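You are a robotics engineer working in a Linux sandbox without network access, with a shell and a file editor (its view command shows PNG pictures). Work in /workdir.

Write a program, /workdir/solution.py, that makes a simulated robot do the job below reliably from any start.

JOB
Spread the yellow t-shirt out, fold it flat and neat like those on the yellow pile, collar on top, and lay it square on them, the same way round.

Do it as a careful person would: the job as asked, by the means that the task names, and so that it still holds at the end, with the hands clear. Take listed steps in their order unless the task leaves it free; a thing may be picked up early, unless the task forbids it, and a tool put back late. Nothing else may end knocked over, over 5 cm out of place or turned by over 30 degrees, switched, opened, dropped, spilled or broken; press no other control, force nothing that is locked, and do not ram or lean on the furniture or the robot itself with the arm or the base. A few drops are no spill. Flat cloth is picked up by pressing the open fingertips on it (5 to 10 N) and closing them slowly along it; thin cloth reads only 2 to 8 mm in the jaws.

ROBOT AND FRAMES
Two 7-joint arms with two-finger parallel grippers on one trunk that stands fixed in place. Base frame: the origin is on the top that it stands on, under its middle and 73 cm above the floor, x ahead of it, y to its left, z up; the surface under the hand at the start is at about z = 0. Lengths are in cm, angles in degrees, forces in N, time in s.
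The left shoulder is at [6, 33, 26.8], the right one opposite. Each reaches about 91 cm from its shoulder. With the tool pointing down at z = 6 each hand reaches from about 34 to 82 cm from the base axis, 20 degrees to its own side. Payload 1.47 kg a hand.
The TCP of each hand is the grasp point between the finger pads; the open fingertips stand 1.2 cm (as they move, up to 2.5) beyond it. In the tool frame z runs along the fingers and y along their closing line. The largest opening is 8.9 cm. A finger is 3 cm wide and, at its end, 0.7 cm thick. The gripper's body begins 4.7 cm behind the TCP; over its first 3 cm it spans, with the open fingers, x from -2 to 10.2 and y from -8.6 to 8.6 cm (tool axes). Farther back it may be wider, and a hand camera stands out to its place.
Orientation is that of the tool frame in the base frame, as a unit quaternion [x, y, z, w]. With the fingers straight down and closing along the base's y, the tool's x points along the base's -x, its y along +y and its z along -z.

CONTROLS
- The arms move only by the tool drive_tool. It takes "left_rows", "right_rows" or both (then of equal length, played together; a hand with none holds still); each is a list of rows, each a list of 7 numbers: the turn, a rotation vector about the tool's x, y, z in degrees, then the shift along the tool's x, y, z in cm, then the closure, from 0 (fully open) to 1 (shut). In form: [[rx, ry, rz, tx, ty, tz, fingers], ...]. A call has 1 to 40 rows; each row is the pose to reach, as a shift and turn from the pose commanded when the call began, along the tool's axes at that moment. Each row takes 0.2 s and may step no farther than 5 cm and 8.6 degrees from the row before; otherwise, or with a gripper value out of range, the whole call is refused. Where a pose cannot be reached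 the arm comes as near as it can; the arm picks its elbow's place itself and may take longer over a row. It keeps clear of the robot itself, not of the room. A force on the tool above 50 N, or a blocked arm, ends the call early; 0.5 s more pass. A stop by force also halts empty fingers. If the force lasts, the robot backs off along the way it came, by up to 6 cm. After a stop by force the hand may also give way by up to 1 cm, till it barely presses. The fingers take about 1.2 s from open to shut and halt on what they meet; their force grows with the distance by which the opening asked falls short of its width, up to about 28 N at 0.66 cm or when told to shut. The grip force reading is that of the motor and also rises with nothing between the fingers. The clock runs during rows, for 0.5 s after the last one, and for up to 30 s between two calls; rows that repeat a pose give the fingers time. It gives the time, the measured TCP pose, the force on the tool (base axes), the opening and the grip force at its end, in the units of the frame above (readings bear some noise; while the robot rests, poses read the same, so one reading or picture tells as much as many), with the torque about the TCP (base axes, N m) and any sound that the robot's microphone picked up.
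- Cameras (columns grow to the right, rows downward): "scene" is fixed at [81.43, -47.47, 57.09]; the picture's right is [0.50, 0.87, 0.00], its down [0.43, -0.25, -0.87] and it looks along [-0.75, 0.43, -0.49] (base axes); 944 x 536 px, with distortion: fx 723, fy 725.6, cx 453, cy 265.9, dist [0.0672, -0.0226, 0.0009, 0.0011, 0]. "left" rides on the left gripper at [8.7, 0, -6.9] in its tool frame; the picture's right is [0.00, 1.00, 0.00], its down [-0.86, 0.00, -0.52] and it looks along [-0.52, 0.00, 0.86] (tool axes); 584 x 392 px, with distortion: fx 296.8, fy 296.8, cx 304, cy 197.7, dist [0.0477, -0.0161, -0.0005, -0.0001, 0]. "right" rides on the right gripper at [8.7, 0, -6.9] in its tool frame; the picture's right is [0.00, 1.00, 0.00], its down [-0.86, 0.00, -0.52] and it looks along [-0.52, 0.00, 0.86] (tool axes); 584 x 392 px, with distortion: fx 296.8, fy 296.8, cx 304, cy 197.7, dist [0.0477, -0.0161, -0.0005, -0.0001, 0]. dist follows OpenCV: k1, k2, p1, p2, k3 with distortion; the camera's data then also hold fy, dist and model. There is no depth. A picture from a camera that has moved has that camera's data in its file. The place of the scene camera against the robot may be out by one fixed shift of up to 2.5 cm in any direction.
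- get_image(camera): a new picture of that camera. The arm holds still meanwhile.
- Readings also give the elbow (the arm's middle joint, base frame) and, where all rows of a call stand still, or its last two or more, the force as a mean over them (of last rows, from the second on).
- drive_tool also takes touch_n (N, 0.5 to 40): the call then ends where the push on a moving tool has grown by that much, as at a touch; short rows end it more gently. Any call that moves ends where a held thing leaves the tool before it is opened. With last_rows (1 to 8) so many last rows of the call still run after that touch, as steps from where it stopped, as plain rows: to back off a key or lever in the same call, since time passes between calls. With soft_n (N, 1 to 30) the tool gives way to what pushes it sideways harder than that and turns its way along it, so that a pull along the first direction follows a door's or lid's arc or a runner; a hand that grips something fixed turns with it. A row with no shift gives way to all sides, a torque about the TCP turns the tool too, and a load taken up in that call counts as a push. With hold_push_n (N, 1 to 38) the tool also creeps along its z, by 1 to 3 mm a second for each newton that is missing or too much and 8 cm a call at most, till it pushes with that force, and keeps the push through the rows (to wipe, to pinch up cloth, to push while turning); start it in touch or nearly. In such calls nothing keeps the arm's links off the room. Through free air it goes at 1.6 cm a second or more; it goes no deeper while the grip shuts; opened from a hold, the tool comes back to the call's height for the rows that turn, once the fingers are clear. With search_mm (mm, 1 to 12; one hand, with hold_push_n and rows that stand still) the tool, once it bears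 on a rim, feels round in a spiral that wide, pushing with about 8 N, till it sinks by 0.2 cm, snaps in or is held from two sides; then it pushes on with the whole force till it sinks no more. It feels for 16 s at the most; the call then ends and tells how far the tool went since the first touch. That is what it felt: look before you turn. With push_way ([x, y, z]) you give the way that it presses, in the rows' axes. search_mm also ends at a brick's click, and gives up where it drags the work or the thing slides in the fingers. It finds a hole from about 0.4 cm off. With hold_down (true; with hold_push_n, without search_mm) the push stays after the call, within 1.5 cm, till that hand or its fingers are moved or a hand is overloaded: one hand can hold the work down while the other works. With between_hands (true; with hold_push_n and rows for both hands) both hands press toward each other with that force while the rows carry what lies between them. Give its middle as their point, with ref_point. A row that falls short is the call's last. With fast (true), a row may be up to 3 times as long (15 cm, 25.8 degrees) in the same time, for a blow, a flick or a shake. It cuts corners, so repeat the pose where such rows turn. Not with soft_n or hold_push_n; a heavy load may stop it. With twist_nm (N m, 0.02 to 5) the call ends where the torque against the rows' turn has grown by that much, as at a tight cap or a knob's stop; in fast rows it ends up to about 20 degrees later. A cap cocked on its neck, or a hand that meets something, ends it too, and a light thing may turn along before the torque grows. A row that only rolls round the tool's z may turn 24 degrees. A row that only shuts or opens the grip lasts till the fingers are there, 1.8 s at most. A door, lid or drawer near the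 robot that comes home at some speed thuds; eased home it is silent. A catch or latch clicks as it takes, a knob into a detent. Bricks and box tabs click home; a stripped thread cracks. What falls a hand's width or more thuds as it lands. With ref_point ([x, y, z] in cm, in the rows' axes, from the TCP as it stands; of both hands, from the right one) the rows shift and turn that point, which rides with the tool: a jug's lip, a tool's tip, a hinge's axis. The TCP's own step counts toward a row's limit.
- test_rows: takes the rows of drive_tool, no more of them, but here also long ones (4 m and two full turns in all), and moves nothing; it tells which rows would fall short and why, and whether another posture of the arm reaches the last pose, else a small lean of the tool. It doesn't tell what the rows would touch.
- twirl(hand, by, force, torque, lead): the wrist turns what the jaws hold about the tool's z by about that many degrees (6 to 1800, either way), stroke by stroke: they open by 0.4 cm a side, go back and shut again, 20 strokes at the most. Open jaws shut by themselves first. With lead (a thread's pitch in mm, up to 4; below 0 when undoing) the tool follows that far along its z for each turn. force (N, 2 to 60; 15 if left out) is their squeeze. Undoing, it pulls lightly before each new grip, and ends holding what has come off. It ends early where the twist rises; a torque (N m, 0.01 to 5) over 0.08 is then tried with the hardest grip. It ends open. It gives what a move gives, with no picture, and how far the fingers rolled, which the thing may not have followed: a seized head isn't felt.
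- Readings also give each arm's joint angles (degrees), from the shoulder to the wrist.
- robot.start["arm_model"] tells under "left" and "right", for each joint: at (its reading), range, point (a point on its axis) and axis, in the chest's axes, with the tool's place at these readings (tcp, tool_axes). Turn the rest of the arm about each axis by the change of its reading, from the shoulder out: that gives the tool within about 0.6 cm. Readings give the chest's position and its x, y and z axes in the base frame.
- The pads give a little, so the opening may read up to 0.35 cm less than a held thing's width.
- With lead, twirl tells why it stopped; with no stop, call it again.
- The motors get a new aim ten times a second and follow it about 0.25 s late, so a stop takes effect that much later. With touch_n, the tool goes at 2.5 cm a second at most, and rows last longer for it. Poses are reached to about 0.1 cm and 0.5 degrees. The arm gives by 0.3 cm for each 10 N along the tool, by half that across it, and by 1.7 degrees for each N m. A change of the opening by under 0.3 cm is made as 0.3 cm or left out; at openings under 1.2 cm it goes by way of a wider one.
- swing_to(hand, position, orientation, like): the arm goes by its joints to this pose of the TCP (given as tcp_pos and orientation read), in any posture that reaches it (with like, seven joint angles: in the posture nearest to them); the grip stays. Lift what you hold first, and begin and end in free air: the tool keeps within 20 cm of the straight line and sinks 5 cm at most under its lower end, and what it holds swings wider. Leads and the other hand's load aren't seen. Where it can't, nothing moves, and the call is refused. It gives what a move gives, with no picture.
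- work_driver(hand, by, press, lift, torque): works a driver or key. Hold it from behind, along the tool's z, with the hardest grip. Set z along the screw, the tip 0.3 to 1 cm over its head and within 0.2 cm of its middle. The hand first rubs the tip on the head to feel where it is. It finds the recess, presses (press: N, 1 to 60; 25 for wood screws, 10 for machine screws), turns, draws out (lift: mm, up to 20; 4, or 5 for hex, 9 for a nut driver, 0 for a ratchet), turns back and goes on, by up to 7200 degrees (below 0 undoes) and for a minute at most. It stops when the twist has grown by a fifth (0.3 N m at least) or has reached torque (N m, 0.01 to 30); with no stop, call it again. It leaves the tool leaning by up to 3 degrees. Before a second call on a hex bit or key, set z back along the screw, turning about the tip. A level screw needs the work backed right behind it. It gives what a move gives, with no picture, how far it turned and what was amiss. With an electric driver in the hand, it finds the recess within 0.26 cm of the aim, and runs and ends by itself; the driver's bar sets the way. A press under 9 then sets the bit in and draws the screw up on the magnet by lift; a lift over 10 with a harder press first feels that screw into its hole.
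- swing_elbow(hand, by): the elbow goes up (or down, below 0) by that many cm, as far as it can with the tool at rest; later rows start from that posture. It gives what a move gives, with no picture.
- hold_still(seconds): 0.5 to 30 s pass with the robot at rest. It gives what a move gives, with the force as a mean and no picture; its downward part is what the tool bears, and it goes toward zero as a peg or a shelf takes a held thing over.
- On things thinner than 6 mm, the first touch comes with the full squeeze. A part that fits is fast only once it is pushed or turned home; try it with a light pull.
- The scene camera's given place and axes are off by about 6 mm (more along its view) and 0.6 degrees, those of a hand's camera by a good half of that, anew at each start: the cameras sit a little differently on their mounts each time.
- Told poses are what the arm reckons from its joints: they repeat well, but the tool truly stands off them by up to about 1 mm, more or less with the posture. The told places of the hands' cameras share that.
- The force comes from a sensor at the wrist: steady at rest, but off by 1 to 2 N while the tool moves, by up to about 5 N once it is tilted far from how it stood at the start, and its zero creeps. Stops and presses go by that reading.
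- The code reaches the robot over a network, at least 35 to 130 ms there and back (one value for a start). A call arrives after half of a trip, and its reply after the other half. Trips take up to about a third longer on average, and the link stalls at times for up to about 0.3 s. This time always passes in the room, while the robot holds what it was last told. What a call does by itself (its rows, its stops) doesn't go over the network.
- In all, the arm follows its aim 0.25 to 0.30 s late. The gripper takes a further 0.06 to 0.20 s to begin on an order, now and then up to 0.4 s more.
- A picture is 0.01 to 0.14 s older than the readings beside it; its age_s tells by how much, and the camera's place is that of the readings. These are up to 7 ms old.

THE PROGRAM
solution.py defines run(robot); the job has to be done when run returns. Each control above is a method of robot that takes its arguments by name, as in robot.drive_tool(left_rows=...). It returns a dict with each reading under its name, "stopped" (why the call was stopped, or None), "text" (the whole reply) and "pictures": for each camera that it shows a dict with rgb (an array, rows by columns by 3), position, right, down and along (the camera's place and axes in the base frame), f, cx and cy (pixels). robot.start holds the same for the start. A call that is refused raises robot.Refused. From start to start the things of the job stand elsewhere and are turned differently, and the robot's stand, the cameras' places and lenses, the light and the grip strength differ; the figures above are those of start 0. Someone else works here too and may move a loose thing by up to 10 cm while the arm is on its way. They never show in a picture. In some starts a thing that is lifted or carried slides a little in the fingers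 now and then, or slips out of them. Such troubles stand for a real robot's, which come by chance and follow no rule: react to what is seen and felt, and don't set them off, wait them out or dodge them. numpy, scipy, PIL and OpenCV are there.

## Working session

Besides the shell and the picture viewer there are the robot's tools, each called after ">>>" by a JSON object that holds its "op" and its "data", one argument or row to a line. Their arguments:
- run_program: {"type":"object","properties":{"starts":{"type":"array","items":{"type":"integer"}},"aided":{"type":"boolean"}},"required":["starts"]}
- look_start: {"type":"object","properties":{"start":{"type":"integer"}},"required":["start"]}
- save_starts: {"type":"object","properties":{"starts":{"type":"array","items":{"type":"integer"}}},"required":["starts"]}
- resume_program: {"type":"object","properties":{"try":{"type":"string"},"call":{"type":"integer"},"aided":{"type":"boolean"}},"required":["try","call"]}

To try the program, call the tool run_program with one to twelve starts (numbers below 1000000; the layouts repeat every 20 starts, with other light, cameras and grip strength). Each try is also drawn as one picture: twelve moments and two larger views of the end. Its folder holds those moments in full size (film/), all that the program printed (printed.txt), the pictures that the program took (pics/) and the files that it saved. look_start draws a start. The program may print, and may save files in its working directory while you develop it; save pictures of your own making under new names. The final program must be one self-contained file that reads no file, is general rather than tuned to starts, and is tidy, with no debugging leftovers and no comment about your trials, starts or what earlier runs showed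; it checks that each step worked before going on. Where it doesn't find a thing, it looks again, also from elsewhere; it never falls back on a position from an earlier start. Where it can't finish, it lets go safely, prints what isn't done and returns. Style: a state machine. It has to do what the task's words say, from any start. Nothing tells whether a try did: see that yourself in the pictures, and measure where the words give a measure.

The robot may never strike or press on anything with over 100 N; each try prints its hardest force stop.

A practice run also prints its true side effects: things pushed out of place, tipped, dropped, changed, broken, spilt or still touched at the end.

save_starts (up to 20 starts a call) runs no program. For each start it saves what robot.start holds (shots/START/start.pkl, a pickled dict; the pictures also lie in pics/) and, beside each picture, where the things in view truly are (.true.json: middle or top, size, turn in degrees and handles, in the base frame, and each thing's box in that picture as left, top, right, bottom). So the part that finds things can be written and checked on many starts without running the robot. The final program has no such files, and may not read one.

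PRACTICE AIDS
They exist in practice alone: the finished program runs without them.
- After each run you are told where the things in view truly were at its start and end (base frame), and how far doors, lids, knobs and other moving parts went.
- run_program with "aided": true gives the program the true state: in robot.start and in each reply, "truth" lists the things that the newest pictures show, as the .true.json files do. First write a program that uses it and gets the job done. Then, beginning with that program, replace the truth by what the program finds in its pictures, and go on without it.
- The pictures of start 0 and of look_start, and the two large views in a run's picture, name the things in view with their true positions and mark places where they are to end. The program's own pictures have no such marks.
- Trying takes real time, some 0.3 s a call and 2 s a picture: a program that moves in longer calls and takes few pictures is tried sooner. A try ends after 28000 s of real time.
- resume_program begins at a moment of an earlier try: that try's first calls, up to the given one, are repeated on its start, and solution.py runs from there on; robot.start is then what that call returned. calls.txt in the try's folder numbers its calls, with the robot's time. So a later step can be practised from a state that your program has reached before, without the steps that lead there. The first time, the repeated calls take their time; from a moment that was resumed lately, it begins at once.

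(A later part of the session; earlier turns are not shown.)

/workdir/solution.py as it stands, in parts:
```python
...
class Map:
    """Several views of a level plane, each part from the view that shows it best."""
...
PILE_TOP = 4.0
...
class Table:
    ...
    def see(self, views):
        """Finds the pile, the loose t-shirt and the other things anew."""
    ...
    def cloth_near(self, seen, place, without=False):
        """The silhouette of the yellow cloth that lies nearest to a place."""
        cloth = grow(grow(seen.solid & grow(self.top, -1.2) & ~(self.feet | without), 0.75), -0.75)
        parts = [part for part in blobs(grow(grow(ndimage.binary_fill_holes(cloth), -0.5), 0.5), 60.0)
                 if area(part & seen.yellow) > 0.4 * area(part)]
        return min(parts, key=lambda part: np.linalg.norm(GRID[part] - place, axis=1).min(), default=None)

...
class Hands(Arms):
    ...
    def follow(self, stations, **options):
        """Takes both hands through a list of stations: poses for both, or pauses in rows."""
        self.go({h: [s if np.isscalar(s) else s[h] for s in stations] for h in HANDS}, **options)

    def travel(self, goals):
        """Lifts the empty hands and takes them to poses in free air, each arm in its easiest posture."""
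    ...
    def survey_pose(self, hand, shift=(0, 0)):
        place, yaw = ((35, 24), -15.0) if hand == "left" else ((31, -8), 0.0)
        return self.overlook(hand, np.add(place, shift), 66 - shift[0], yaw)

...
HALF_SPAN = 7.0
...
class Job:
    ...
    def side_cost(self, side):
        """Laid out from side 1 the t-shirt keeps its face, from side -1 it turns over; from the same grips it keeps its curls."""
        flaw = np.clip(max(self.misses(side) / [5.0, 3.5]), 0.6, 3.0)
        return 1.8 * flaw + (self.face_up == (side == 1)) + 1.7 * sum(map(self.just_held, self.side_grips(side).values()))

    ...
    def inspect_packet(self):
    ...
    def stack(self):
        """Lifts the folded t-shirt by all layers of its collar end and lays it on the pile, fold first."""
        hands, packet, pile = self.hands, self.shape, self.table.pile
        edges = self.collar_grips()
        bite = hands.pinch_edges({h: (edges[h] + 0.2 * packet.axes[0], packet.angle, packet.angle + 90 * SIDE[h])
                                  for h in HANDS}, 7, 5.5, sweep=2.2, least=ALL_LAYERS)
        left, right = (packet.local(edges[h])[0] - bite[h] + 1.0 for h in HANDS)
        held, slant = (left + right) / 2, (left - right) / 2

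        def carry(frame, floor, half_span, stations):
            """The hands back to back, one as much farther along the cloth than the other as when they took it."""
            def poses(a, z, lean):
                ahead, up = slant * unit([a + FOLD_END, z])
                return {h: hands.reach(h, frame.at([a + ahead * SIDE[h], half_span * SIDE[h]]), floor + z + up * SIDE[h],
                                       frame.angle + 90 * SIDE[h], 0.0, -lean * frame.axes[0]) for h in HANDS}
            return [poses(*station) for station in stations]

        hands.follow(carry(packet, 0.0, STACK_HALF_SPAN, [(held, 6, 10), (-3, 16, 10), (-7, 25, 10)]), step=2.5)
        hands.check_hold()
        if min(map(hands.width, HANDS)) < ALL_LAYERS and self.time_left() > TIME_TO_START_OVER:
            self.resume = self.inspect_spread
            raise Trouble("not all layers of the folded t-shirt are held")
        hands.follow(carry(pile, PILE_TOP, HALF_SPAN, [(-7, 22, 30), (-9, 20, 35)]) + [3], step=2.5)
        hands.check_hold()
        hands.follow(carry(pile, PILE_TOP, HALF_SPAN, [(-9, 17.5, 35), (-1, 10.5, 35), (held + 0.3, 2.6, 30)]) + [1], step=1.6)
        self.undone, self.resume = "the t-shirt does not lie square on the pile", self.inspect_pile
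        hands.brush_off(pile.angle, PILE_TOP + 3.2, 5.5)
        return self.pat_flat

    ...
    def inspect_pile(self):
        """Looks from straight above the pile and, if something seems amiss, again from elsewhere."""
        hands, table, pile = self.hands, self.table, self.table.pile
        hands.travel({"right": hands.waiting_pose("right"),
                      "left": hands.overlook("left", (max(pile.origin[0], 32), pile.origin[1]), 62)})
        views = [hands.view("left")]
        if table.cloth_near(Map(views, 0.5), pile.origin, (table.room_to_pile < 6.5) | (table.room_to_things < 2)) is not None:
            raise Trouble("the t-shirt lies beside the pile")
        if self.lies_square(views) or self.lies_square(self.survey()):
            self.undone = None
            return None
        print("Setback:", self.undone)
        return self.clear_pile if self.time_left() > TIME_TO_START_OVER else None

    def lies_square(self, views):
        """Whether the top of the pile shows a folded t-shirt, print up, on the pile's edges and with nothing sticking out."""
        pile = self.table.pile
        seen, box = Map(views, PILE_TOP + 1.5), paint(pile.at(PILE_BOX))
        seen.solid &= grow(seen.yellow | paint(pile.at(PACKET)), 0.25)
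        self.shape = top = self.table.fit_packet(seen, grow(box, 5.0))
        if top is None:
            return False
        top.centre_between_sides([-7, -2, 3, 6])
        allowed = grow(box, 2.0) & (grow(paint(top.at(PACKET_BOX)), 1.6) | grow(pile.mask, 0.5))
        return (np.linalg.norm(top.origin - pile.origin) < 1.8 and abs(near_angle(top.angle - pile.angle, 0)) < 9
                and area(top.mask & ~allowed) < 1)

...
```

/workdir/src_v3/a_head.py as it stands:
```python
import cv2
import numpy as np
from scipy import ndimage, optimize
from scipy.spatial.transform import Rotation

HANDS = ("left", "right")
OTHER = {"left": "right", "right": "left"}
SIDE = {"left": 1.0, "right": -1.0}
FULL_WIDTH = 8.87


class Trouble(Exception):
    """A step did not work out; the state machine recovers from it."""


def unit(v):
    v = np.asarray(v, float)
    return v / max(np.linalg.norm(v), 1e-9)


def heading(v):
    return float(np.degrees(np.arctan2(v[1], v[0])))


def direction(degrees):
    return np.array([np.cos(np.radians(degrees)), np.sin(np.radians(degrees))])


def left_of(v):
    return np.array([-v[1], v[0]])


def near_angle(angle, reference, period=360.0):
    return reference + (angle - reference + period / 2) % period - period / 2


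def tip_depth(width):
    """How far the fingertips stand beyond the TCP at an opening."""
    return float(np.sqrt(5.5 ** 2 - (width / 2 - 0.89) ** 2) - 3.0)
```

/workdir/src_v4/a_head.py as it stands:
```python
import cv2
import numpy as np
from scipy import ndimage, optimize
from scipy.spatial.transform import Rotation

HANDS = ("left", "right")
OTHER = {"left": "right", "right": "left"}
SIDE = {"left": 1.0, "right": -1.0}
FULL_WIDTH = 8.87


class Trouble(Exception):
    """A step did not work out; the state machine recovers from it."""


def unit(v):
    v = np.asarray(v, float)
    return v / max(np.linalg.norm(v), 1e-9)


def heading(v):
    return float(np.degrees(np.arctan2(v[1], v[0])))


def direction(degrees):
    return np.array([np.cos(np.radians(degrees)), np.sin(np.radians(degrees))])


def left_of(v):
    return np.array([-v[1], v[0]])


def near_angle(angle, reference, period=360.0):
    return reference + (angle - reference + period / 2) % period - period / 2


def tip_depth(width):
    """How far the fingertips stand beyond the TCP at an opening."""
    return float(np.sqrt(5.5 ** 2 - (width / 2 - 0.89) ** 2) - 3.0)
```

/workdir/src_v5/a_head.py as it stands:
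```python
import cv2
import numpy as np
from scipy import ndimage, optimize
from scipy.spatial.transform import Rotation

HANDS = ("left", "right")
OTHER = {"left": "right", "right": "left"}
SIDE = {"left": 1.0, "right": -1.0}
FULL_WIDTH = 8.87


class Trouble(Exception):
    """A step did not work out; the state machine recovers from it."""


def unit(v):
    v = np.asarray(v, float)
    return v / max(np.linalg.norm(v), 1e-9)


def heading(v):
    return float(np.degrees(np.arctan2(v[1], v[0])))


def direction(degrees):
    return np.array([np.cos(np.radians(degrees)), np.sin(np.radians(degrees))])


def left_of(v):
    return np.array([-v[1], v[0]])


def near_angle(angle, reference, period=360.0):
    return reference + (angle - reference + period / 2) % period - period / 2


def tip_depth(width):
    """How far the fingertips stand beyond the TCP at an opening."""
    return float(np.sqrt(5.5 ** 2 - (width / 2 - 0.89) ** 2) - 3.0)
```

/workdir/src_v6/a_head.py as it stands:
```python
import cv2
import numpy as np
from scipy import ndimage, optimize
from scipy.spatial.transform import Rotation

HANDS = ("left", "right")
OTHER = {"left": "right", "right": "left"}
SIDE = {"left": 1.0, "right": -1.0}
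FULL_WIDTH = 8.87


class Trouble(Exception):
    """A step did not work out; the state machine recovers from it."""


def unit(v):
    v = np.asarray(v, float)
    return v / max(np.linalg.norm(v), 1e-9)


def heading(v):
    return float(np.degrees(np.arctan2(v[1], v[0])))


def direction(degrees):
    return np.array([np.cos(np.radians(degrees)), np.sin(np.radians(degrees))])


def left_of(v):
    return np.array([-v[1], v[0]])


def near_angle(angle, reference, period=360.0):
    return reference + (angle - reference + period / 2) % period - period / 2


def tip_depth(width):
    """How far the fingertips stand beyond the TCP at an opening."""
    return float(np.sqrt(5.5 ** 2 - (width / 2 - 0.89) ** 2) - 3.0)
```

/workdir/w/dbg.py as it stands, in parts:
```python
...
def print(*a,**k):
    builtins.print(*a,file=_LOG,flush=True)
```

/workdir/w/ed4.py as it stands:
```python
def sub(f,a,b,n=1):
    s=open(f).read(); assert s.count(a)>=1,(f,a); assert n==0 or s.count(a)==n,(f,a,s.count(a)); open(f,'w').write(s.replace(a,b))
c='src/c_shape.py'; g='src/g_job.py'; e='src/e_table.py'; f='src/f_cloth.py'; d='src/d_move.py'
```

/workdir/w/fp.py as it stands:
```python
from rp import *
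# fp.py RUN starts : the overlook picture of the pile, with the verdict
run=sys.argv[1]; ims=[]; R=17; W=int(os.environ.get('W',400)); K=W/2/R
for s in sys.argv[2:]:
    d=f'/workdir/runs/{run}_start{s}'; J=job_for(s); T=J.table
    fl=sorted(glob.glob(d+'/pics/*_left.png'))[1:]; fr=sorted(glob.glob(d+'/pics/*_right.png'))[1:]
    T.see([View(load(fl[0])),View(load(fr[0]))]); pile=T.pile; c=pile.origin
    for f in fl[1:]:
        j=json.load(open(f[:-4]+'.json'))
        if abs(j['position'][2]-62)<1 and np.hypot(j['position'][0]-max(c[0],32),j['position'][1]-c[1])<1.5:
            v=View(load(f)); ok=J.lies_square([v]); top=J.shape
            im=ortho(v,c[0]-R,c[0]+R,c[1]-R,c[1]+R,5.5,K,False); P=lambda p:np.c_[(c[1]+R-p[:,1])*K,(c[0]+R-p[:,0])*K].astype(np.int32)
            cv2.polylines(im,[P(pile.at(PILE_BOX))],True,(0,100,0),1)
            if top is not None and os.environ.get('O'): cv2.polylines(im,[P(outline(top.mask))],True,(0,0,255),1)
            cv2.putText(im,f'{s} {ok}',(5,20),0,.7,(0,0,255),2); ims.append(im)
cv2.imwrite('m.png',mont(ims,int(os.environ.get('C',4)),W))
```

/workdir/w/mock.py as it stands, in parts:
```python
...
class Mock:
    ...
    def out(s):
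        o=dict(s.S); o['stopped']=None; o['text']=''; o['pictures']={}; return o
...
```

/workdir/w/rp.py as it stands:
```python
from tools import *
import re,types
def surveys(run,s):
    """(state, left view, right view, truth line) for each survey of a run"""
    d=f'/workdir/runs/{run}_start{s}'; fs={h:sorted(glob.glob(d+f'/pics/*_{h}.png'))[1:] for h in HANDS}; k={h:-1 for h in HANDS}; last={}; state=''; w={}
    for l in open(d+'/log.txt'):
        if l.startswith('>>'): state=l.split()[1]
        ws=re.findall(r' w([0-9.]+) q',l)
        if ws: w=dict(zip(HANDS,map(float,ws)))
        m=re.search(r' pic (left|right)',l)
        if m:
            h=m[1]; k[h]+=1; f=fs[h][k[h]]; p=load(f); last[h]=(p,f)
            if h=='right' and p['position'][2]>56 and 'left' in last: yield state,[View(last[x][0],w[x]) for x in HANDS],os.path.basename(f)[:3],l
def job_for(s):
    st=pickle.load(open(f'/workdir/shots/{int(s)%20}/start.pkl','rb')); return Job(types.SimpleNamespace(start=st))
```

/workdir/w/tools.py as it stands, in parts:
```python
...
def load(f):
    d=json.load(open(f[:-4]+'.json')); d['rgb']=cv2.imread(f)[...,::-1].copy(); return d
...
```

```bash
cd /workdir; for n in 386 843 1036 1169 1378 1399 1408; do sed -n ${n}p solution.py; done; python3 - <<'E'
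exec(open('w/ed4.py').read())
s=open('src/a_head.py').read()
open('src/a_head.py','w').write('''"""Spreads the yellow t-shirt out, folds it and lays it square on the yellow pile.

Lengths are in cm and angles in degrees. The table is seen from above with the cameras on the hands.
"""
'''+s)
sub(g,'''        hands.follow(carry(pile, PILE_TOP, HALF_SPAN, [(-9, 17.5, 35), (-1, 10.5, 35), (held + 0.3, 2.6, 30)]) + [1], step=1.6)
''','''        descent = [(-9, 17.5, 35), (-1, 10.5, 35), (held + 0.3, 2.6, 30)]
        hands.follow(carry(pile, PILE_TOP, HALF_SPAN, descent) + [1], step=1.6)
''')
sub(g,'''        if table.cloth_near(Map(views, 0.5), pile.origin, (table.room_to_pile < 6.5) | (table.room_to_things < 2)) is not None:
''','''        known = (table.room_to_pile < 6.5) | (table.room_to_things < 2)
        if table.cloth_near(Map(views, 0.5), pile.origin, known) is not None:
''')
sub(g,'''"""Whether the top of the pile shows a folded t-shirt, print up, on the pile's edges and with nothing sticking out."""''','''"""Whether the pile shows a folded t-shirt on top, print up, on its edges and with nothing sticking out."""''')
sub(g,'''"""Laid out from side 1 the t-shirt keeps its face, from side -1 it turns over; from the same grips it keeps its curls."""''','''"""Laid out from side 1 the t-shirt keeps its face, from side -1 it turns over; the same grips keep its curls."""''')
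E
cat src/[a-y]_*.py > solution.py; python3 -m py_compile solution.py; cp solution.py cand1.py; cd w; timeout 250 python3 - <<'E'
from rp import *
import mock
G={}; exec(compile(open('/workdir/solution.py').read(),'solution.py','exec'),G)
R=mock.Mock(13); J=G['Job'](R); S=list(surveys('033',73)); J.table.see(S[0][1]); J.hands.travel({h:J.hands.survey_pose(h) for h in HANDS})
V=[x[1] for x in S if x[0]=='inspect_packet'][-1]; J.survey=lambda:V; G['ALL_LAYERS']=.3
n=J.inspect_packet()(); print(n.__name__)
f=sorted(glob.glob('/workdir/runs/033_start73/pics/*_left.png'))[-1]; J.hands.view=lambda h:G['View'](load(f)); print(J.inspect_pile(),J.undone)
E
```

```text
        self.rest, self.axis, self.limits, self.tool = (np.array(model[key], float) for key in ("at", "axis", "range", "tool_axes"))
        self.go({h: self.reach(h, tips[h][:2] + length * direction(way), max(HOVER - 2, z + 8), yaws[h], 3.0) for h in HANDS})
        hands.go({hand: [high, hands.reach(hand, start, 54, yaw - 60 * side), 2, hands.reach(hand, end, 8, yaw - 10 * side)]})
        """Laid out from side 1 the t-shirt keeps its face, from side -1 it turns over; from the same grips it keeps its curls."""
        hands.follow(carry(pile, PILE_TOP, HALF_SPAN, [(-9, 17.5, 35), (-1, 10.5, 35), (held + 0.3, 2.6, 30)]) + [1], step=1.6)
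        if table.cloth_near(Map(views, 0.5), pile.origin, (table.room_to_pile < 6.5) | (table.room_to_things < 2)) is not None:
        """Whether the top of the pile shows a folded t-shirt, print up, on the pile's edges and with nothing sticking out."""
pat_flat
None None
```

>>> {"op": "run_program", "data": {
  "starts": [80,81,82,83,84,85,87,89,91,95,96,98],
  "aided": false
}}

```text
start 80: the program ran to its end; ended at 349 s after 152 calls; force stops 0; side effects: none; picture: runs/034_start80/film.png
truly, at the start (base frame, cm): yellow t-shirt middle [29.6, -20.0, 2.8], its own corners (two of the hem, then the upper outer ends) [[25.3, -22.8, 0.2], [27.6, -17.1, 0.2], [23.9, -14.9, 1.0], [30.8, -26.7, 0.1]], the middle of its top edge [35.6, -18.2, 1.5], 21% lying open; candle tin lid middle [38.0, -44.0, 0.7], turned -90.0 degrees; leaf cloth middle [28.4, -61.2, 2.1], its own corners [[18.5, -60.0, 1.0], [27.3, -57.9, 0.1], [43.9, -54.9, 1.0], [28.4, -72.2, 0.2]], 28% lying open; gift candle tin middle [47.0, -44.0, 2.3], turned -90.0 degrees; gift candle middle [56.0, -44.0, 1.8], turned -90.0 degrees; pink gift tray middle [58.0, -62.5, 1.5], turned -90.0 degrees; folded yellow t-shirt middle [30.4, 26.4, 3.1], turned -82.0 degrees; folded yellow t-shirt middle [30.6, 26.1, 1.0], turned -84.0 degrees
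truly, at the end (base frame, cm): yellow t-shirt middle [29.9, 25.7, 5.2], its own corners (two of the hem, then the upper outer ends) [[39.4, 30.7, 5.0], [41.0, 24.7, 5.1], [31.4, 30.0, 5.3], [32.7, 20.2, 5.5]], the middle of its top edge [40.3, 26.5, 5.1], 27% lying open; candle tin lid middle [38.0, -44.0, 0.7], turned -90.0 degrees; leaf cloth middle [28.4, -61.2, 2.1], its own corners [[18.5, -60.0, 1.0], [27.3, -57.9, 0.1], [43.9, -54.9, 1.0], [28.4, -72.2, 0.2]], 28% lying open; gift candle tin middle [47.0, -44.0, 2.3], turned -90.0 degrees
Done: the folded t-shirt lies on the pile.

start 81: the program ran to its end; ended at 749 s after 329 calls; force stops 0; side effects: none; picture: runs/034_start81/film.png
truly, at the start (base frame, cm): yellow t-shirt middle [32.7, -11.2, 2.8], its own corners (two of the hem, then the upper outer ends) [[29.2, -15.0, 0.2], [30.1, -8.9, 0.2], [25.9, -7.7, 1.0], [35.5, -17.6, 0.1]], the middle of its top edge [38.1, -8.1, 1.5], 20% lying open; gift candle tin middle [42.0, -39.0, 2.3], turned -90.0 degrees; candle tin lid middle [33.0, -39.0, 0.7], turned -90.0 degrees; folded yellow t-shirt middle [27.1, 23.4, 3.1], turned -83.0 degrees; gift candle middle [51.0, -39.0, 1.8], turned -90.0 degrees; folded yellow t-shirt middle [27.3, 23.0, 1.0], turned -85.0 degrees; leaf cloth middle [23.4, -56.2, 2.1], its own corners [[13.5, -55.0, 1.0], [22.3, -52.9, 0.1], [38.9, -49.9, 1.0], [23.4, -67.2, 0.2]], 28% lying open
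truly, at the end (base frame, cm): yellow t-shirt middle [27.3, 23.5, 5.4], its own corners (two of the hem, then the upper outer ends) [[37.8, 27.7, 4.9], [39.1, 20.9, 3.6], [25.1, 29.2, 5.0], [29.0, 20.2, 5.3]], the middle of its top edge [37.4, 25.1, 5.0], 25% lying open; leaf cloth middle [23.4, -56.2, 2.1], its own corners [[13.5, -55.0, 1.0], [22.3, -52.9, 0.1], [38.9, -49.9, 1.0], [23.4, -67.2, 0.2]], 28% lying open; gift candle tin middle [42.0, -39.0, 2.3], turned -90.0 degrees; candle tin lid middle [33.0, -39.0, 0.7], turned -90.0 degrees; gift candle middle [51.0, -39.0, 1.8], turned -90.0 degrees; pink gift tray middle [53.0, -57.5, 1.5], turned -90.0 degrees
Setback: the t-shirt does not lie square on the pile
Done: the folded t-shirt lies on the pile.

start 82: the program ran to its end; ended at 350 s after 152 calls; force stops 0; side effects: none; picture: runs/034_start82/film.png
truly, at the start (base frame, cm): yellow t-shirt middle [34.2, -12.3, 2.8], its own corners (two of the hem, then the upper outer ends) [[30.3, -15.7, 0.2], [31.8, -9.7, 0.2], [27.8, -8.0, 1.0], [36.2, -18.9, 0.1]], the middle of its top edge [39.9, -9.8, 1.5], 20% lying open; candle tin lid middle [38.0, -44.0, 0.7], turned -90.0 degrees; gift candle tin middle [47.0, -44.0, 2.3], turned -90.0 degrees; gift candle middle [56.0, -44.0, 1.8], turned -90.0 degrees; leaf cloth middle [28.4, -61.2, 2.1], its own corners [[18.5, -60.0, 1.0], [27.3, -57.9, 0.1], [43.9, -54.9, 1.0], [28.4, -72.2, 0.2]], 28% lying open; folded yellow t-shirt middle [28.4, 24.1, 3.1], turned -69.0 degrees; folded yellow t-shirt middle [28.7, 23.4, 1.0], turned -72.0 degrees
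truly, at the end (base frame, cm): yellow t-shirt middle [28.1, 24.3, 5.2], its own corners (two of the hem, then the upper outer ends) [[36.3, 30.1, 5.8], [39.8, 26.0, 4.8], [26.0, 29.4, 5.0], [32.6, 21.1, 5.5]], the middle of its top edge [37.6, 27.5, 4.9], 26% lying open; candle tin lid middle [38.0, -44.0, 0.7], turned -90.0 degrees; leaf cloth middle [28.4, -61.2, 2.1], its own corners [[18.5, -60.0, 1.0], [27.3, -57.9, 0.1], [43.9, -54.9, 1.0], [28.4, -72.2, 0.2]], 28% lying open; gift candle tin middle [47.0, -44.0, 2.3], turned -90.0 degrees
Done: the folded t-shirt lies on the pile.

start 83: the program ran to its end; ended at 450 s after 197 calls; force stops 0; side effects: none; picture: runs/034_start83/film.png
truly, at the start (base frame, cm): yellow t-shirt middle [29.9, -13.6, 2.8], its own corners (two of the hem, then the upper outer ends) [[25.7, -16.4, 0.2], [27.9, -10.7, 0.2], [24.1, -8.6, 1.0], [31.2, -20.3, 0.1]], the middle of its top edge [35.9, -11.8, 1.5], 20% lying open; candle tin lid middle [38.0, -44.0, 0.7], turned -90.0 degrees; gift candle tin middle [47.0, -44.0, 2.3], turned -90.0 degrees; folded yellow t-shirt middle [28.8, 19.9, 3.1], turned -94.0 degrees; gift candle middle [56.0, -44.0, 1.8], turned -90.0 degrees; leaf cloth middle [28.4, -61.2, 2.1], its own corners [[18.5, -60.0, 1.0], [27.3, -57.9, 0.1], [43.9, -54.9, 1.0], [28.4, -72.2, 0.2]], 28% lying open; folded yellow t-shirt middle [28.6, 18.6, 1.0], turned -97.0 degrees; pink gift tray middle [58.0, -62.5, 1.5], turned -90.0 degrees
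truly, at the end (base frame, cm): yellow t-shirt middle [28.7, 19.9, 5.2], its own corners (two of the hem, then the upper outer ends) [[39.9, 22.1, 5.2], [38.9, 15.4, 4.8], [30.4, 25.5, 5.3], [28.9, 16.2, 5.5]], the middle of its top edge [38.6, 18.9, 4.7], 28% lying open; candle tin lid middle [38.0, -44.0, 0.7], turned -90.0 degrees; leaf cloth middle [28.4, -61.2, 2.1], its own corners [[18.5, -60.0, 1.0], [27.3, -57.9, 0.1], [43.9, -54.9, 1.0], [28.4, -72.2, 0.2]], 28% lying open; gift candle tin middle [47.0, -44.0, 2.3], turned -90.0 degrees; gift candle middle [56.0, -44.0, 1.8], turned -90.0 degrees
Done: the folded t-shirt lies on the pile.

start 84: the program ran to its end; ended at 326 s after 149 calls; force stops 0; side effects: none; picture: runs/034_start84/film.png
truly, at the start (base frame, cm): yellow t-shirt middle [27.0, -12.8, 2.8], its own corners (two of the hem, then the upper outer ends) [[23.3, -16.4, 0.2], [24.5, -10.4, 0.2], [20.4, -9.0, 1.0], [29.5, -19.3, 0.1]], the middle of its top edge [32.5, -10.0, 1.5], 20% lying open; gift candle middle [46.0, -44.0, 1.8], turned -90.0 degrees; gift candle tin middle [37.0, -44.0, 2.3], turned -90.0 degrees; candle tin lid middle [28.0, -44.0, 0.7], turned -90.0 degrees; pink gift tray middle [48.0, -62.5, 1.5], turned -90.0 degrees; folded yellow t-shirt middle [22.7, 15.5, 3.1], turned -101.0 degrees; folded yellow t-shirt middle [22.3, 14.4, 1.0], turned -104.0 degrees; leaf cloth middle [18.4, -61.2, 2.1], its own corners [[8.5, -60.0, 1.0], [17.3, -57.9, 0.1], [33.9, -54.9, 1.0], [18.4, -72.2, 0.2]], 28% lying open
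truly, at the end (base frame, cm): yellow t-shirt middle [22.3, 16.6, 5.2], its own corners (two of the hem, then the upper outer ends) [[31.6, 17.2, 5.4], [34.0, 10.8, 4.7], [22.4, 22.2, 5.1], [24.2, 12.8, 5.3]], the middle of its top edge [32.2, 13.8, 4.9], 28% lying open; gift candle tin middle [37.0, -44.0, 2.3], turned -90.0 degrees; gift candle middle [46.0, -44.0, 1.8], turned -90.0 degrees; candle tin lid middle [28.0, -44.0, 0.7], turned -90.0 degrees; pink gift tray middle [48.0, -62.5, 1.5], turned -90.0 degrees; leaf cloth middle [18.4, -61.2, 2.1], its own corners [[8.5, -60.0, 1.0], [17.3, -57.9, 0.1], [33.9, -54.9, 1.0], [18.4, -72.2, 0.2]], 28% lying open
Done: the folded t-shirt lies on the pile.

start 85: the program ran to its end; ended at 331 s after 148 calls; force stops 0; side effects: none; picture: runs/034_start85/film.png
truly, at the start (base frame, cm): yellow t-shirt middle [36.3, -20.3, 2.8], its own corners (two of the hem, then the upper outer ends) [[32.6, -23.9, 0.2], [33.8, -17.9, 0.2], [29.7, -16.4, 1.0], [38.7, -26.8, 0.1]], the middle of its top edge [41.9, -17.5, 1.5], 20% lying open; candle tin lid middle [38.0, -44.0, 0.7], turned -90.0 degrees; gift candle tin middle [47.0, -44.0, 2.3], turned -90.0 degrees; leaf cloth middle [28.4, -61.2, 2.1], its own corners [[18.5, -60.0, 1.0], [27.3, -57.9, 0.1], [43.9, -54.9, 1.0], [28.4, -72.2, 0.2]], 28% lying open; gift candle middle [56.0, -44.0, 1.8], turned -90.0 degrees; pink gift tray middle [58.0, -62.5, 1.5], turned -90.0 degrees; folded yellow t-shirt middle [29.0, 24.8, 3.1], turned -94.0 degrees; folded yellow t-shirt middle [28.8, 23.6, 1.0], turned -96.0 degrees
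truly, at the end (base frame, cm): yellow t-shirt middle [27.4, 25.2, 5.3], its own corners (two of the hem, then the upper outer ends) [[37.7, 28.3, 5.3], [38.0, 21.5, 5.2], [26.8, 21.6, 5.0], [29.1, 20.8, 5.6]], the middle of its top edge [37.6, 24.3, 4.7], 27% lying open; candle tin lid middle [38.0, -44.0, 0.7], turned -90.0 degrees; leaf cloth middle [28.4, -61.2, 2.1], its own corners [[18.5, -60.0, 1.0], [27.3, -57.9, 0.1], [43.9, -54.9, 1.0], [28.4, -72.2, 0.2]], 28% lying open; gift candle tin middle [47.0, -44.0, 2.3], turned -90.0 degrees; gift candle middle [56.0, -44.0, 1.8], turned -90.0 degrees; pink gift tray middle [58.0, -62.5, 1.5], turned -90.0 degrees
Done: the folded t-shirt lies on the pile.

start 87: the program ran to its end; ended at 347 s after 151 calls; force stops 0; side effects: none; picture: runs/034_start87/film.png
truly, at the start (base frame, cm): yellow t-shirt middle [37.1, -19.4, 2.8], its own corners (two of the hem, then the upper outer ends) [[33.3, -22.9, 0.2], [34.6, -16.9, 0.2], [30.5, -15.4, 1.0], [39.4, -25.9, 0.1]], the middle of its top edge [42.7, -16.7, 1.5], 20% lying open; candle tin lid middle [38.0, -44.0, 0.7], turned -90.0 degrees; gift candle tin middle [47.0, -44.0, 2.3], turned -90.0 degrees; leaf cloth middle [28.4, -61.2, 2.1], its own corners [[18.5, -60.0, 1.0], [27.3, -57.9, 0.1], [43.9, -54.9, 1.0], [28.4, -72.2, 0.2]], 28% lying open; gift candle middle [56.0, -44.0, 1.8], turned -90.0 degrees; pink gift tray middle [58.0, -62.5, 1.5], turned -90.0 degrees
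truly, at the end (base frame, cm): yellow t-shirt middle [28.4, 26.5, 5.3], its own corners (two of the hem, then the upper outer ends) [[38.0, 31.5, 5.0], [40.3, 23.0, 4.8], [28.6, 32.9, 5.0], [31.4, 22.3, 5.7]], the middle of its top edge [38.9, 27.0, 5.2], 27% lying open; candle tin lid middle [38.0, -44.0, 0.7], turned -90.0 degrees; leaf cloth middle [28.4, -61.2, 2.1], its own corners [[18.5, -60.0, 1.0], [27.3, -57.9, 0.1], [43.9, -54.9, 1.0], [28.4, -72.2, 0.2]], 28% lying open; gift candle tin middle [47.0, -44.0, 2.3], turned -90.0 degrees; gift candle middle [56.0, -44.0, 1.8], turned -90.0 degrees; pink gift tray middle [58.0, -62.5, 1.5], turned -90.0 degrees
Done: the folded t-shirt lies on the pile.

start 89: the program ran to its end; ended at 1269 s after 496 calls; force stops 0; side effects: none; picture: runs/034_start89/film.png
truly, at the start (base frame, cm): yellow t-shirt middle [36.0, -20.0, 2.8], its own corners (two of the hem, then the upper outer ends) [[32.2, -23.5, 0.2], [33.5, -17.5, 0.2], [29.5, -16.0, 1.0], [38.3, -26.5, 0.1]], the middle of its top edge [41.6, -17.3, 1.5], 20% lying open; candle tin lid middle [38.0, -44.0, 0.7], turned -90.0 degrees; gift candle tin middle [47.0, -44.0, 2.3], turned -90.0 degrees; gift candle middle [56.0, -44.0, 1.8], turned -90.0 degrees; folded yellow t-shirt middle [31.1, 20.5, 3.1], turned -95.0 degrees; leaf cloth middle [28.4, -61.2, 2.1], its own corners [[18.4, -60.0, 1.0], [27.3, -57.9, 0.1], [43.9, -54.9, 1.0], [28.4, -72.2, 0.2]], 28% lying open; folded yellow t-shirt middle [30.9, 19.3, 1.0], turned -97.0 degrees; pink gift tray middle [58.0, -62.5, 1.5], turned -90.0 degrees
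truly, at the end (base frame, cm): yellow t-shirt middle [30.7, 20.9, 5.3], its own corners (two of the hem, then the upper outer ends) [[42.6, 25.3, 5.4], [38.9, 16.0, 4.9], [32.5, 26.6, 5.5], [29.2, 17.5, 5.6]], the middle of its top edge [41.3, 21.7, 5.4], 26% lying open; candle tin lid middle [38.0, -44.7, 0.7], turned -89.0 degrees; leaf cloth middle [28.4, -61.2, 2.1], its own corners [[18.4, -60.0, 1.0], [27.3, -57.9, 0.1], [43.9, -54.9, 1.0], [28.4, -72.2, 0.2]], 28% lying open; gift candle tin middle [47.0, -44.0, 2.3], turned -90.0 degrees
Done: the folded t-shirt lies on the pile.

start 91: the program ran to its end; ended at 1034 s after 441 calls; force stops 0; side effects: none; picture: runs/034_start91/film.png
truly, at the start (base frame, cm): yellow t-shirt middle [35.0, -16.5, 2.8], its own corners (two of the hem, then the upper outer ends) [[31.3, -20.1, 0.2], [32.5, -14.1, 0.2], [28.4, -12.6, 1.0], [37.4, -23.0, 0.1]], the middle of its top edge [40.5, -13.7, 1.5], 20% lying open; candle tin lid middle [38.0, -44.0, 0.7], turned -90.0 degrees; gift candle tin middle [47.0, -44.0, 2.3], turned -90.0 degrees; leaf cloth middle [28.4, -61.2, 2.1], its own corners [[18.4, -60.0, 1.0], [27.3, -57.9, 0.1], [43.9, -54.9, 1.0], [28.4, -72.2, 0.2]], 28% lying open; gift candle middle [56.0, -44.0, 1.8], turned -90.0 degrees; pink gift tray middle [58.0, -62.5, 1.5], turned -90.0 degrees; folded yellow t-shirt middle [28.4, 25.9, 3.1], turned -102.0 degrees; folded yellow t-shirt middle [28.0, 24.8, 1.0], turned -105.0 degrees
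truly, at the end (base frame, cm): yellow t-shirt middle [27.4, 26.3, 5.3], its own corners (two of the hem, then the upper outer ends) [[40.4, 27.8, 4.8], [36.0, 17.3, 5.1], [27.4, 30.8, 5.4], [25.0, 24.3, 5.1]], the middle of its top edge [37.8, 24.9, 6.0], 27% lying open; candle tin lid middle [38.0, -44.0, 0.7], turned -90.0 degrees; leaf cloth middle [28.4, -61.2, 2.1], its own corners [[18.4, -60.0, 1.0], [27.3, -57.9, 0.1], [43.9, -54.9, 1.0], [28.4, -72.2, 0.2]], 28% lying open; gift candle tin middle [47.0, -44.0, 2.3], turned -90.0 degrees
Done: the folded t-shirt lies on the pile.

start 95: the program ran to its end; ended at 468 s after 208 calls; force stops 0; side effects: none; picture: runs/034_start95/film.png
truly, at the start (base frame, cm): yellow t-shirt middle [31.4, -9.6, 2.8], its own corners (two of the hem, then the upper outer ends) [[27.2, -12.6, 0.2], [29.2, -6.8, 0.2], [25.4, -4.7, 1.0], [32.8, -16.3, 0.1]], the middle of its top edge [37.3, -7.6, 1.5], 20% lying open; candle tin lid middle [38.0, -34.0, 0.7], turned -90.0 degrees; gift candle tin middle [47.0, -34.0, 2.3], turned -90.0 degrees; gift candle middle [56.0, -34.0, 1.8], turned -90.0 degrees; leaf cloth middle [28.4, -51.2, 2.1], its own corners [[18.5, -50.0, 1.0], [27.3, -47.9, 0.1], [43.9, -44.9, 1.0], [28.4, -62.2, 0.2]], 28% lying open; pink gift tray middle [58.0, -52.5, 1.5], turned -90.0 degrees; folded yellow t-shirt middle [30.2, 33.3, 3.1], turned -94.0 degrees; folded yellow t-shirt middle [30.0, 32.1, 1.0], turned -96.0 degrees
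truly, at the end (base frame, cm): yellow t-shirt middle [30.6, 33.0, 5.3], its own corners (two of the hem, then the upper outer ends) [[41.3, 35.2, 5.0], [42.2, 28.8, 4.3], [29.8, 37.4, 5.1], [32.5, 29.1, 5.7]], the middle of its top edge [40.5, 32.8, 5.0], 27% lying open; leaf cloth middle [28.4, -51.2, 2.1], its own corners [[18.5, -50.0, 1.0], [27.3, -47.9, 0.1], [43.9, -44.9, 1.0], [28.4, -62.2, 0.2]], 28% lying open; candle tin lid middle [38.0, -34.0, 0.7], turned -90.0 degrees; gift candle tin middle [47.0, -34.0, 2.3], turned -90.0 degrees; pink gift tray middle [58.0, -52.5, 1.5], turned -90.0 degrees; gift candle middle [56.0, -34.0, 1.8], turned -90.0 degrees
Done: the folded t-shirt lies on the pile.

start 96: the program ran to its end; ended at 1761 s after 642 calls; force stops 0; side effects: none; picture: runs/034_start96/film.png
truly, at the start (base frame, cm): yellow t-shirt middle [32.1, -12.8, 2.8], its own corners (two of the hem, then the upper outer ends) [[28.0, -15.9, 0.2], [29.8, -10.1, 0.2], [26.0, -8.1, 1.0], [33.7, -19.5, 0.1]], the middle of its top edge [37.9, -10.7, 1.6], 20% lying open; gift candle tin middle [47.0, -44.0, 2.3], turned -90.0 degrees; gift candle middle [56.0, -44.0, 1.8], turned -90.0 degrees; candle tin lid middle [38.0, -44.0, 0.7], turned -90.0 degrees; pink gift tray middle [58.0, -62.5, 1.5], turned -90.0 degrees; leaf cloth middle [28.4, -61.2, 2.1], its own corners [[18.4, -60.0, 1.0], [27.3, -57.9, 0.1], [43.9, -54.9, 1.0], [28.4, -72.2, 0.2]], 28% lying open; folded yellow t-shirt middle [28.2, 20.3, 3.1], turned -72.0 degrees; folded yellow t-shirt middle [28.5, 19.9, 1.0], turned -75.0 degrees
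truly, at the end (base frame, cm): yellow t-shirt middle [28.2, 19.8, 5.2], its own corners (two of the hem, then the upper outer ends) [[37.7, 25.5, 5.5], [40.3, 22.1, 5.2], [26.5, 24.1, 5.3], [28.1, 15.3, 5.4]], the middle of its top edge [37.0, 23.6, 5.5], 28% lying open; candle tin lid middle [38.0, -44.0, 0.7], turned -90.0 degrees; leaf cloth middle [28.4, -61.2, 2.1], its own corners [[18.4, -60.0, 1.0], [27.3, -57.9, 0.1], [43.9, -54.9, 1.0], [28.4, -72.2, 0.2]], 28% lying open; gift candle tin middle [47.0, -44.0, 2.3], turned -90.0 degrees; gift candle middle [56.0, -44.0, 1.8], turned -90.0 degrees; pink gift tray middle [58.0, -62.5, 1.5], turned -90.0 degrees
Setback: the t-shirt does not lie square on the pile
Done: the folded t-shirt lies on the pile.

start 98: the program ran to its end; ended at 1819 s after 716 calls; force stops 0; side effects: none; picture: runs/034_start98/film.png
truly, at the start (base frame, cm): yellow t-shirt middle [31.3, -16.0, 2.8], its own corners (two of the hem, then the upper outer ends) [[27.1, -19.0, 0.2], [29.1, -13.2, 0.2], [25.3, -11.2, 1.0], [32.7, -22.7, 0.1]], the middle of its top edge [37.2, -14.0, 1.5], 20% lying open; candle tin lid middle [38.0, -44.0, 0.7], turned -90.0 degrees; gift candle tin middle [47.0, -44.0, 2.3], turned -90.0 degrees; leaf cloth middle [28.4, -61.2, 2.1], its own corners [[18.4, -60.0, 1.0], [27.3, -57.9, 0.1], [43.9, -54.9, 1.0], [28.4, -72.2, 0.2]], 28% lying open; gift candle middle [56.0, -44.0, 1.8], turned -90.0 degrees; pink gift tray middle [58.0, -62.5, 1.5], turned -90.0 degrees; folded yellow t-shirt middle [31.3, 21.9, 3.1], turned -83.0 degrees; folded yellow t-shirt middle [31.5, 21.5, 1.0], turned -86.0 degrees
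truly, at the end (base frame, cm): yellow t-shirt middle [35.1, -10.2, 1.3], its own corners (two of the hem, then the upper outer ends) [[17.8, -3.7, 1.6], [32.6, 2.3, 0.2], [22.2, -3.0, 0.1], [31.1, -32.7, 0.2]], the middle of its top edge [41.2, -13.4, 0.2], 40% lying open
Setback: the t-shirt does not lie square on the pile
Not done: the t-shirt is not spread out.
```

```bash
cd /workdir/w; W=400 timeout 400 python3 fp.py 034 80 81 82 83 84 85 87 89 91 95 96 98
```

```text
(no output)
```

View /workdir/w/m.png

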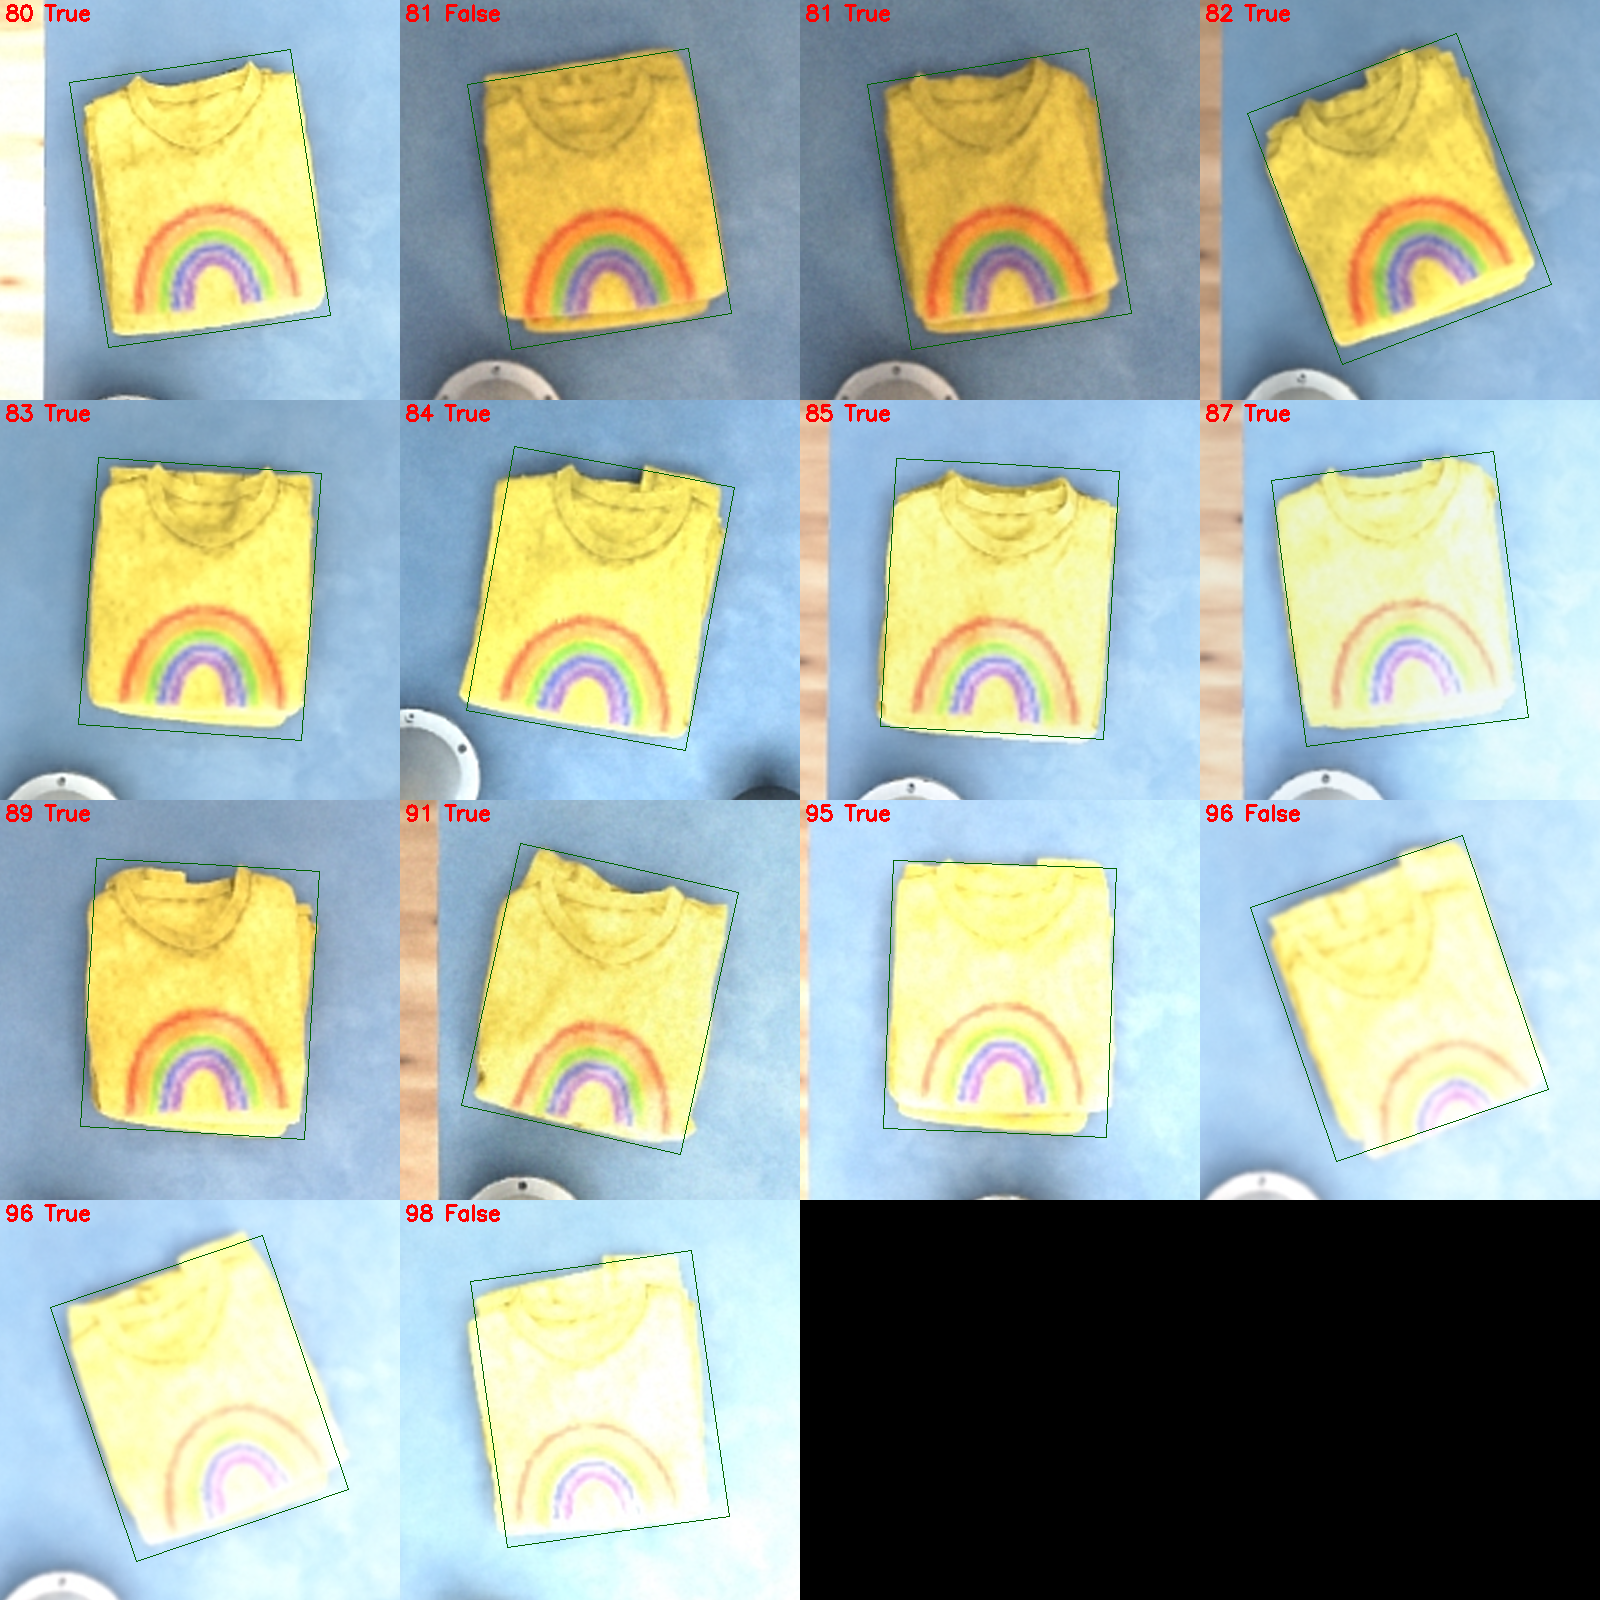

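```bash
cd /workdir; ls src; wc -l src/*; cmp cand1.py solution.py && echo same; grep -n "TIME_" src/*.py
```

```text
a_head.py
b_see.py
c_shape.py
d_move.py
e_table.py
f_cloth.py
g_job.py
   45 src/a_head.py
  150 src/b_see.py
  160 src/c_shape.py
  200 src/d_move.py
  102 src/e_table.py
  224 src/f_cloth.py
  590 src/g_job.py
 1471 total
same
src/g_job.py:3:TIME_LIMIT = 1800.0
src/g_job.py:4:TIME_TO_START_OVER = 500.0
src/g_job.py:48:        return TIME_LIMIT - self.hands.state["clock"]
src/g_job.py:496:        if min(map(hands.width, HANDS)) < ALL_LAYERS and self.time_left() > TIME_TO_START_OVER:
src/g_job.py:530:        return self.clear_pile if self.time_left() > TIME_TO_START_OVER else None
```

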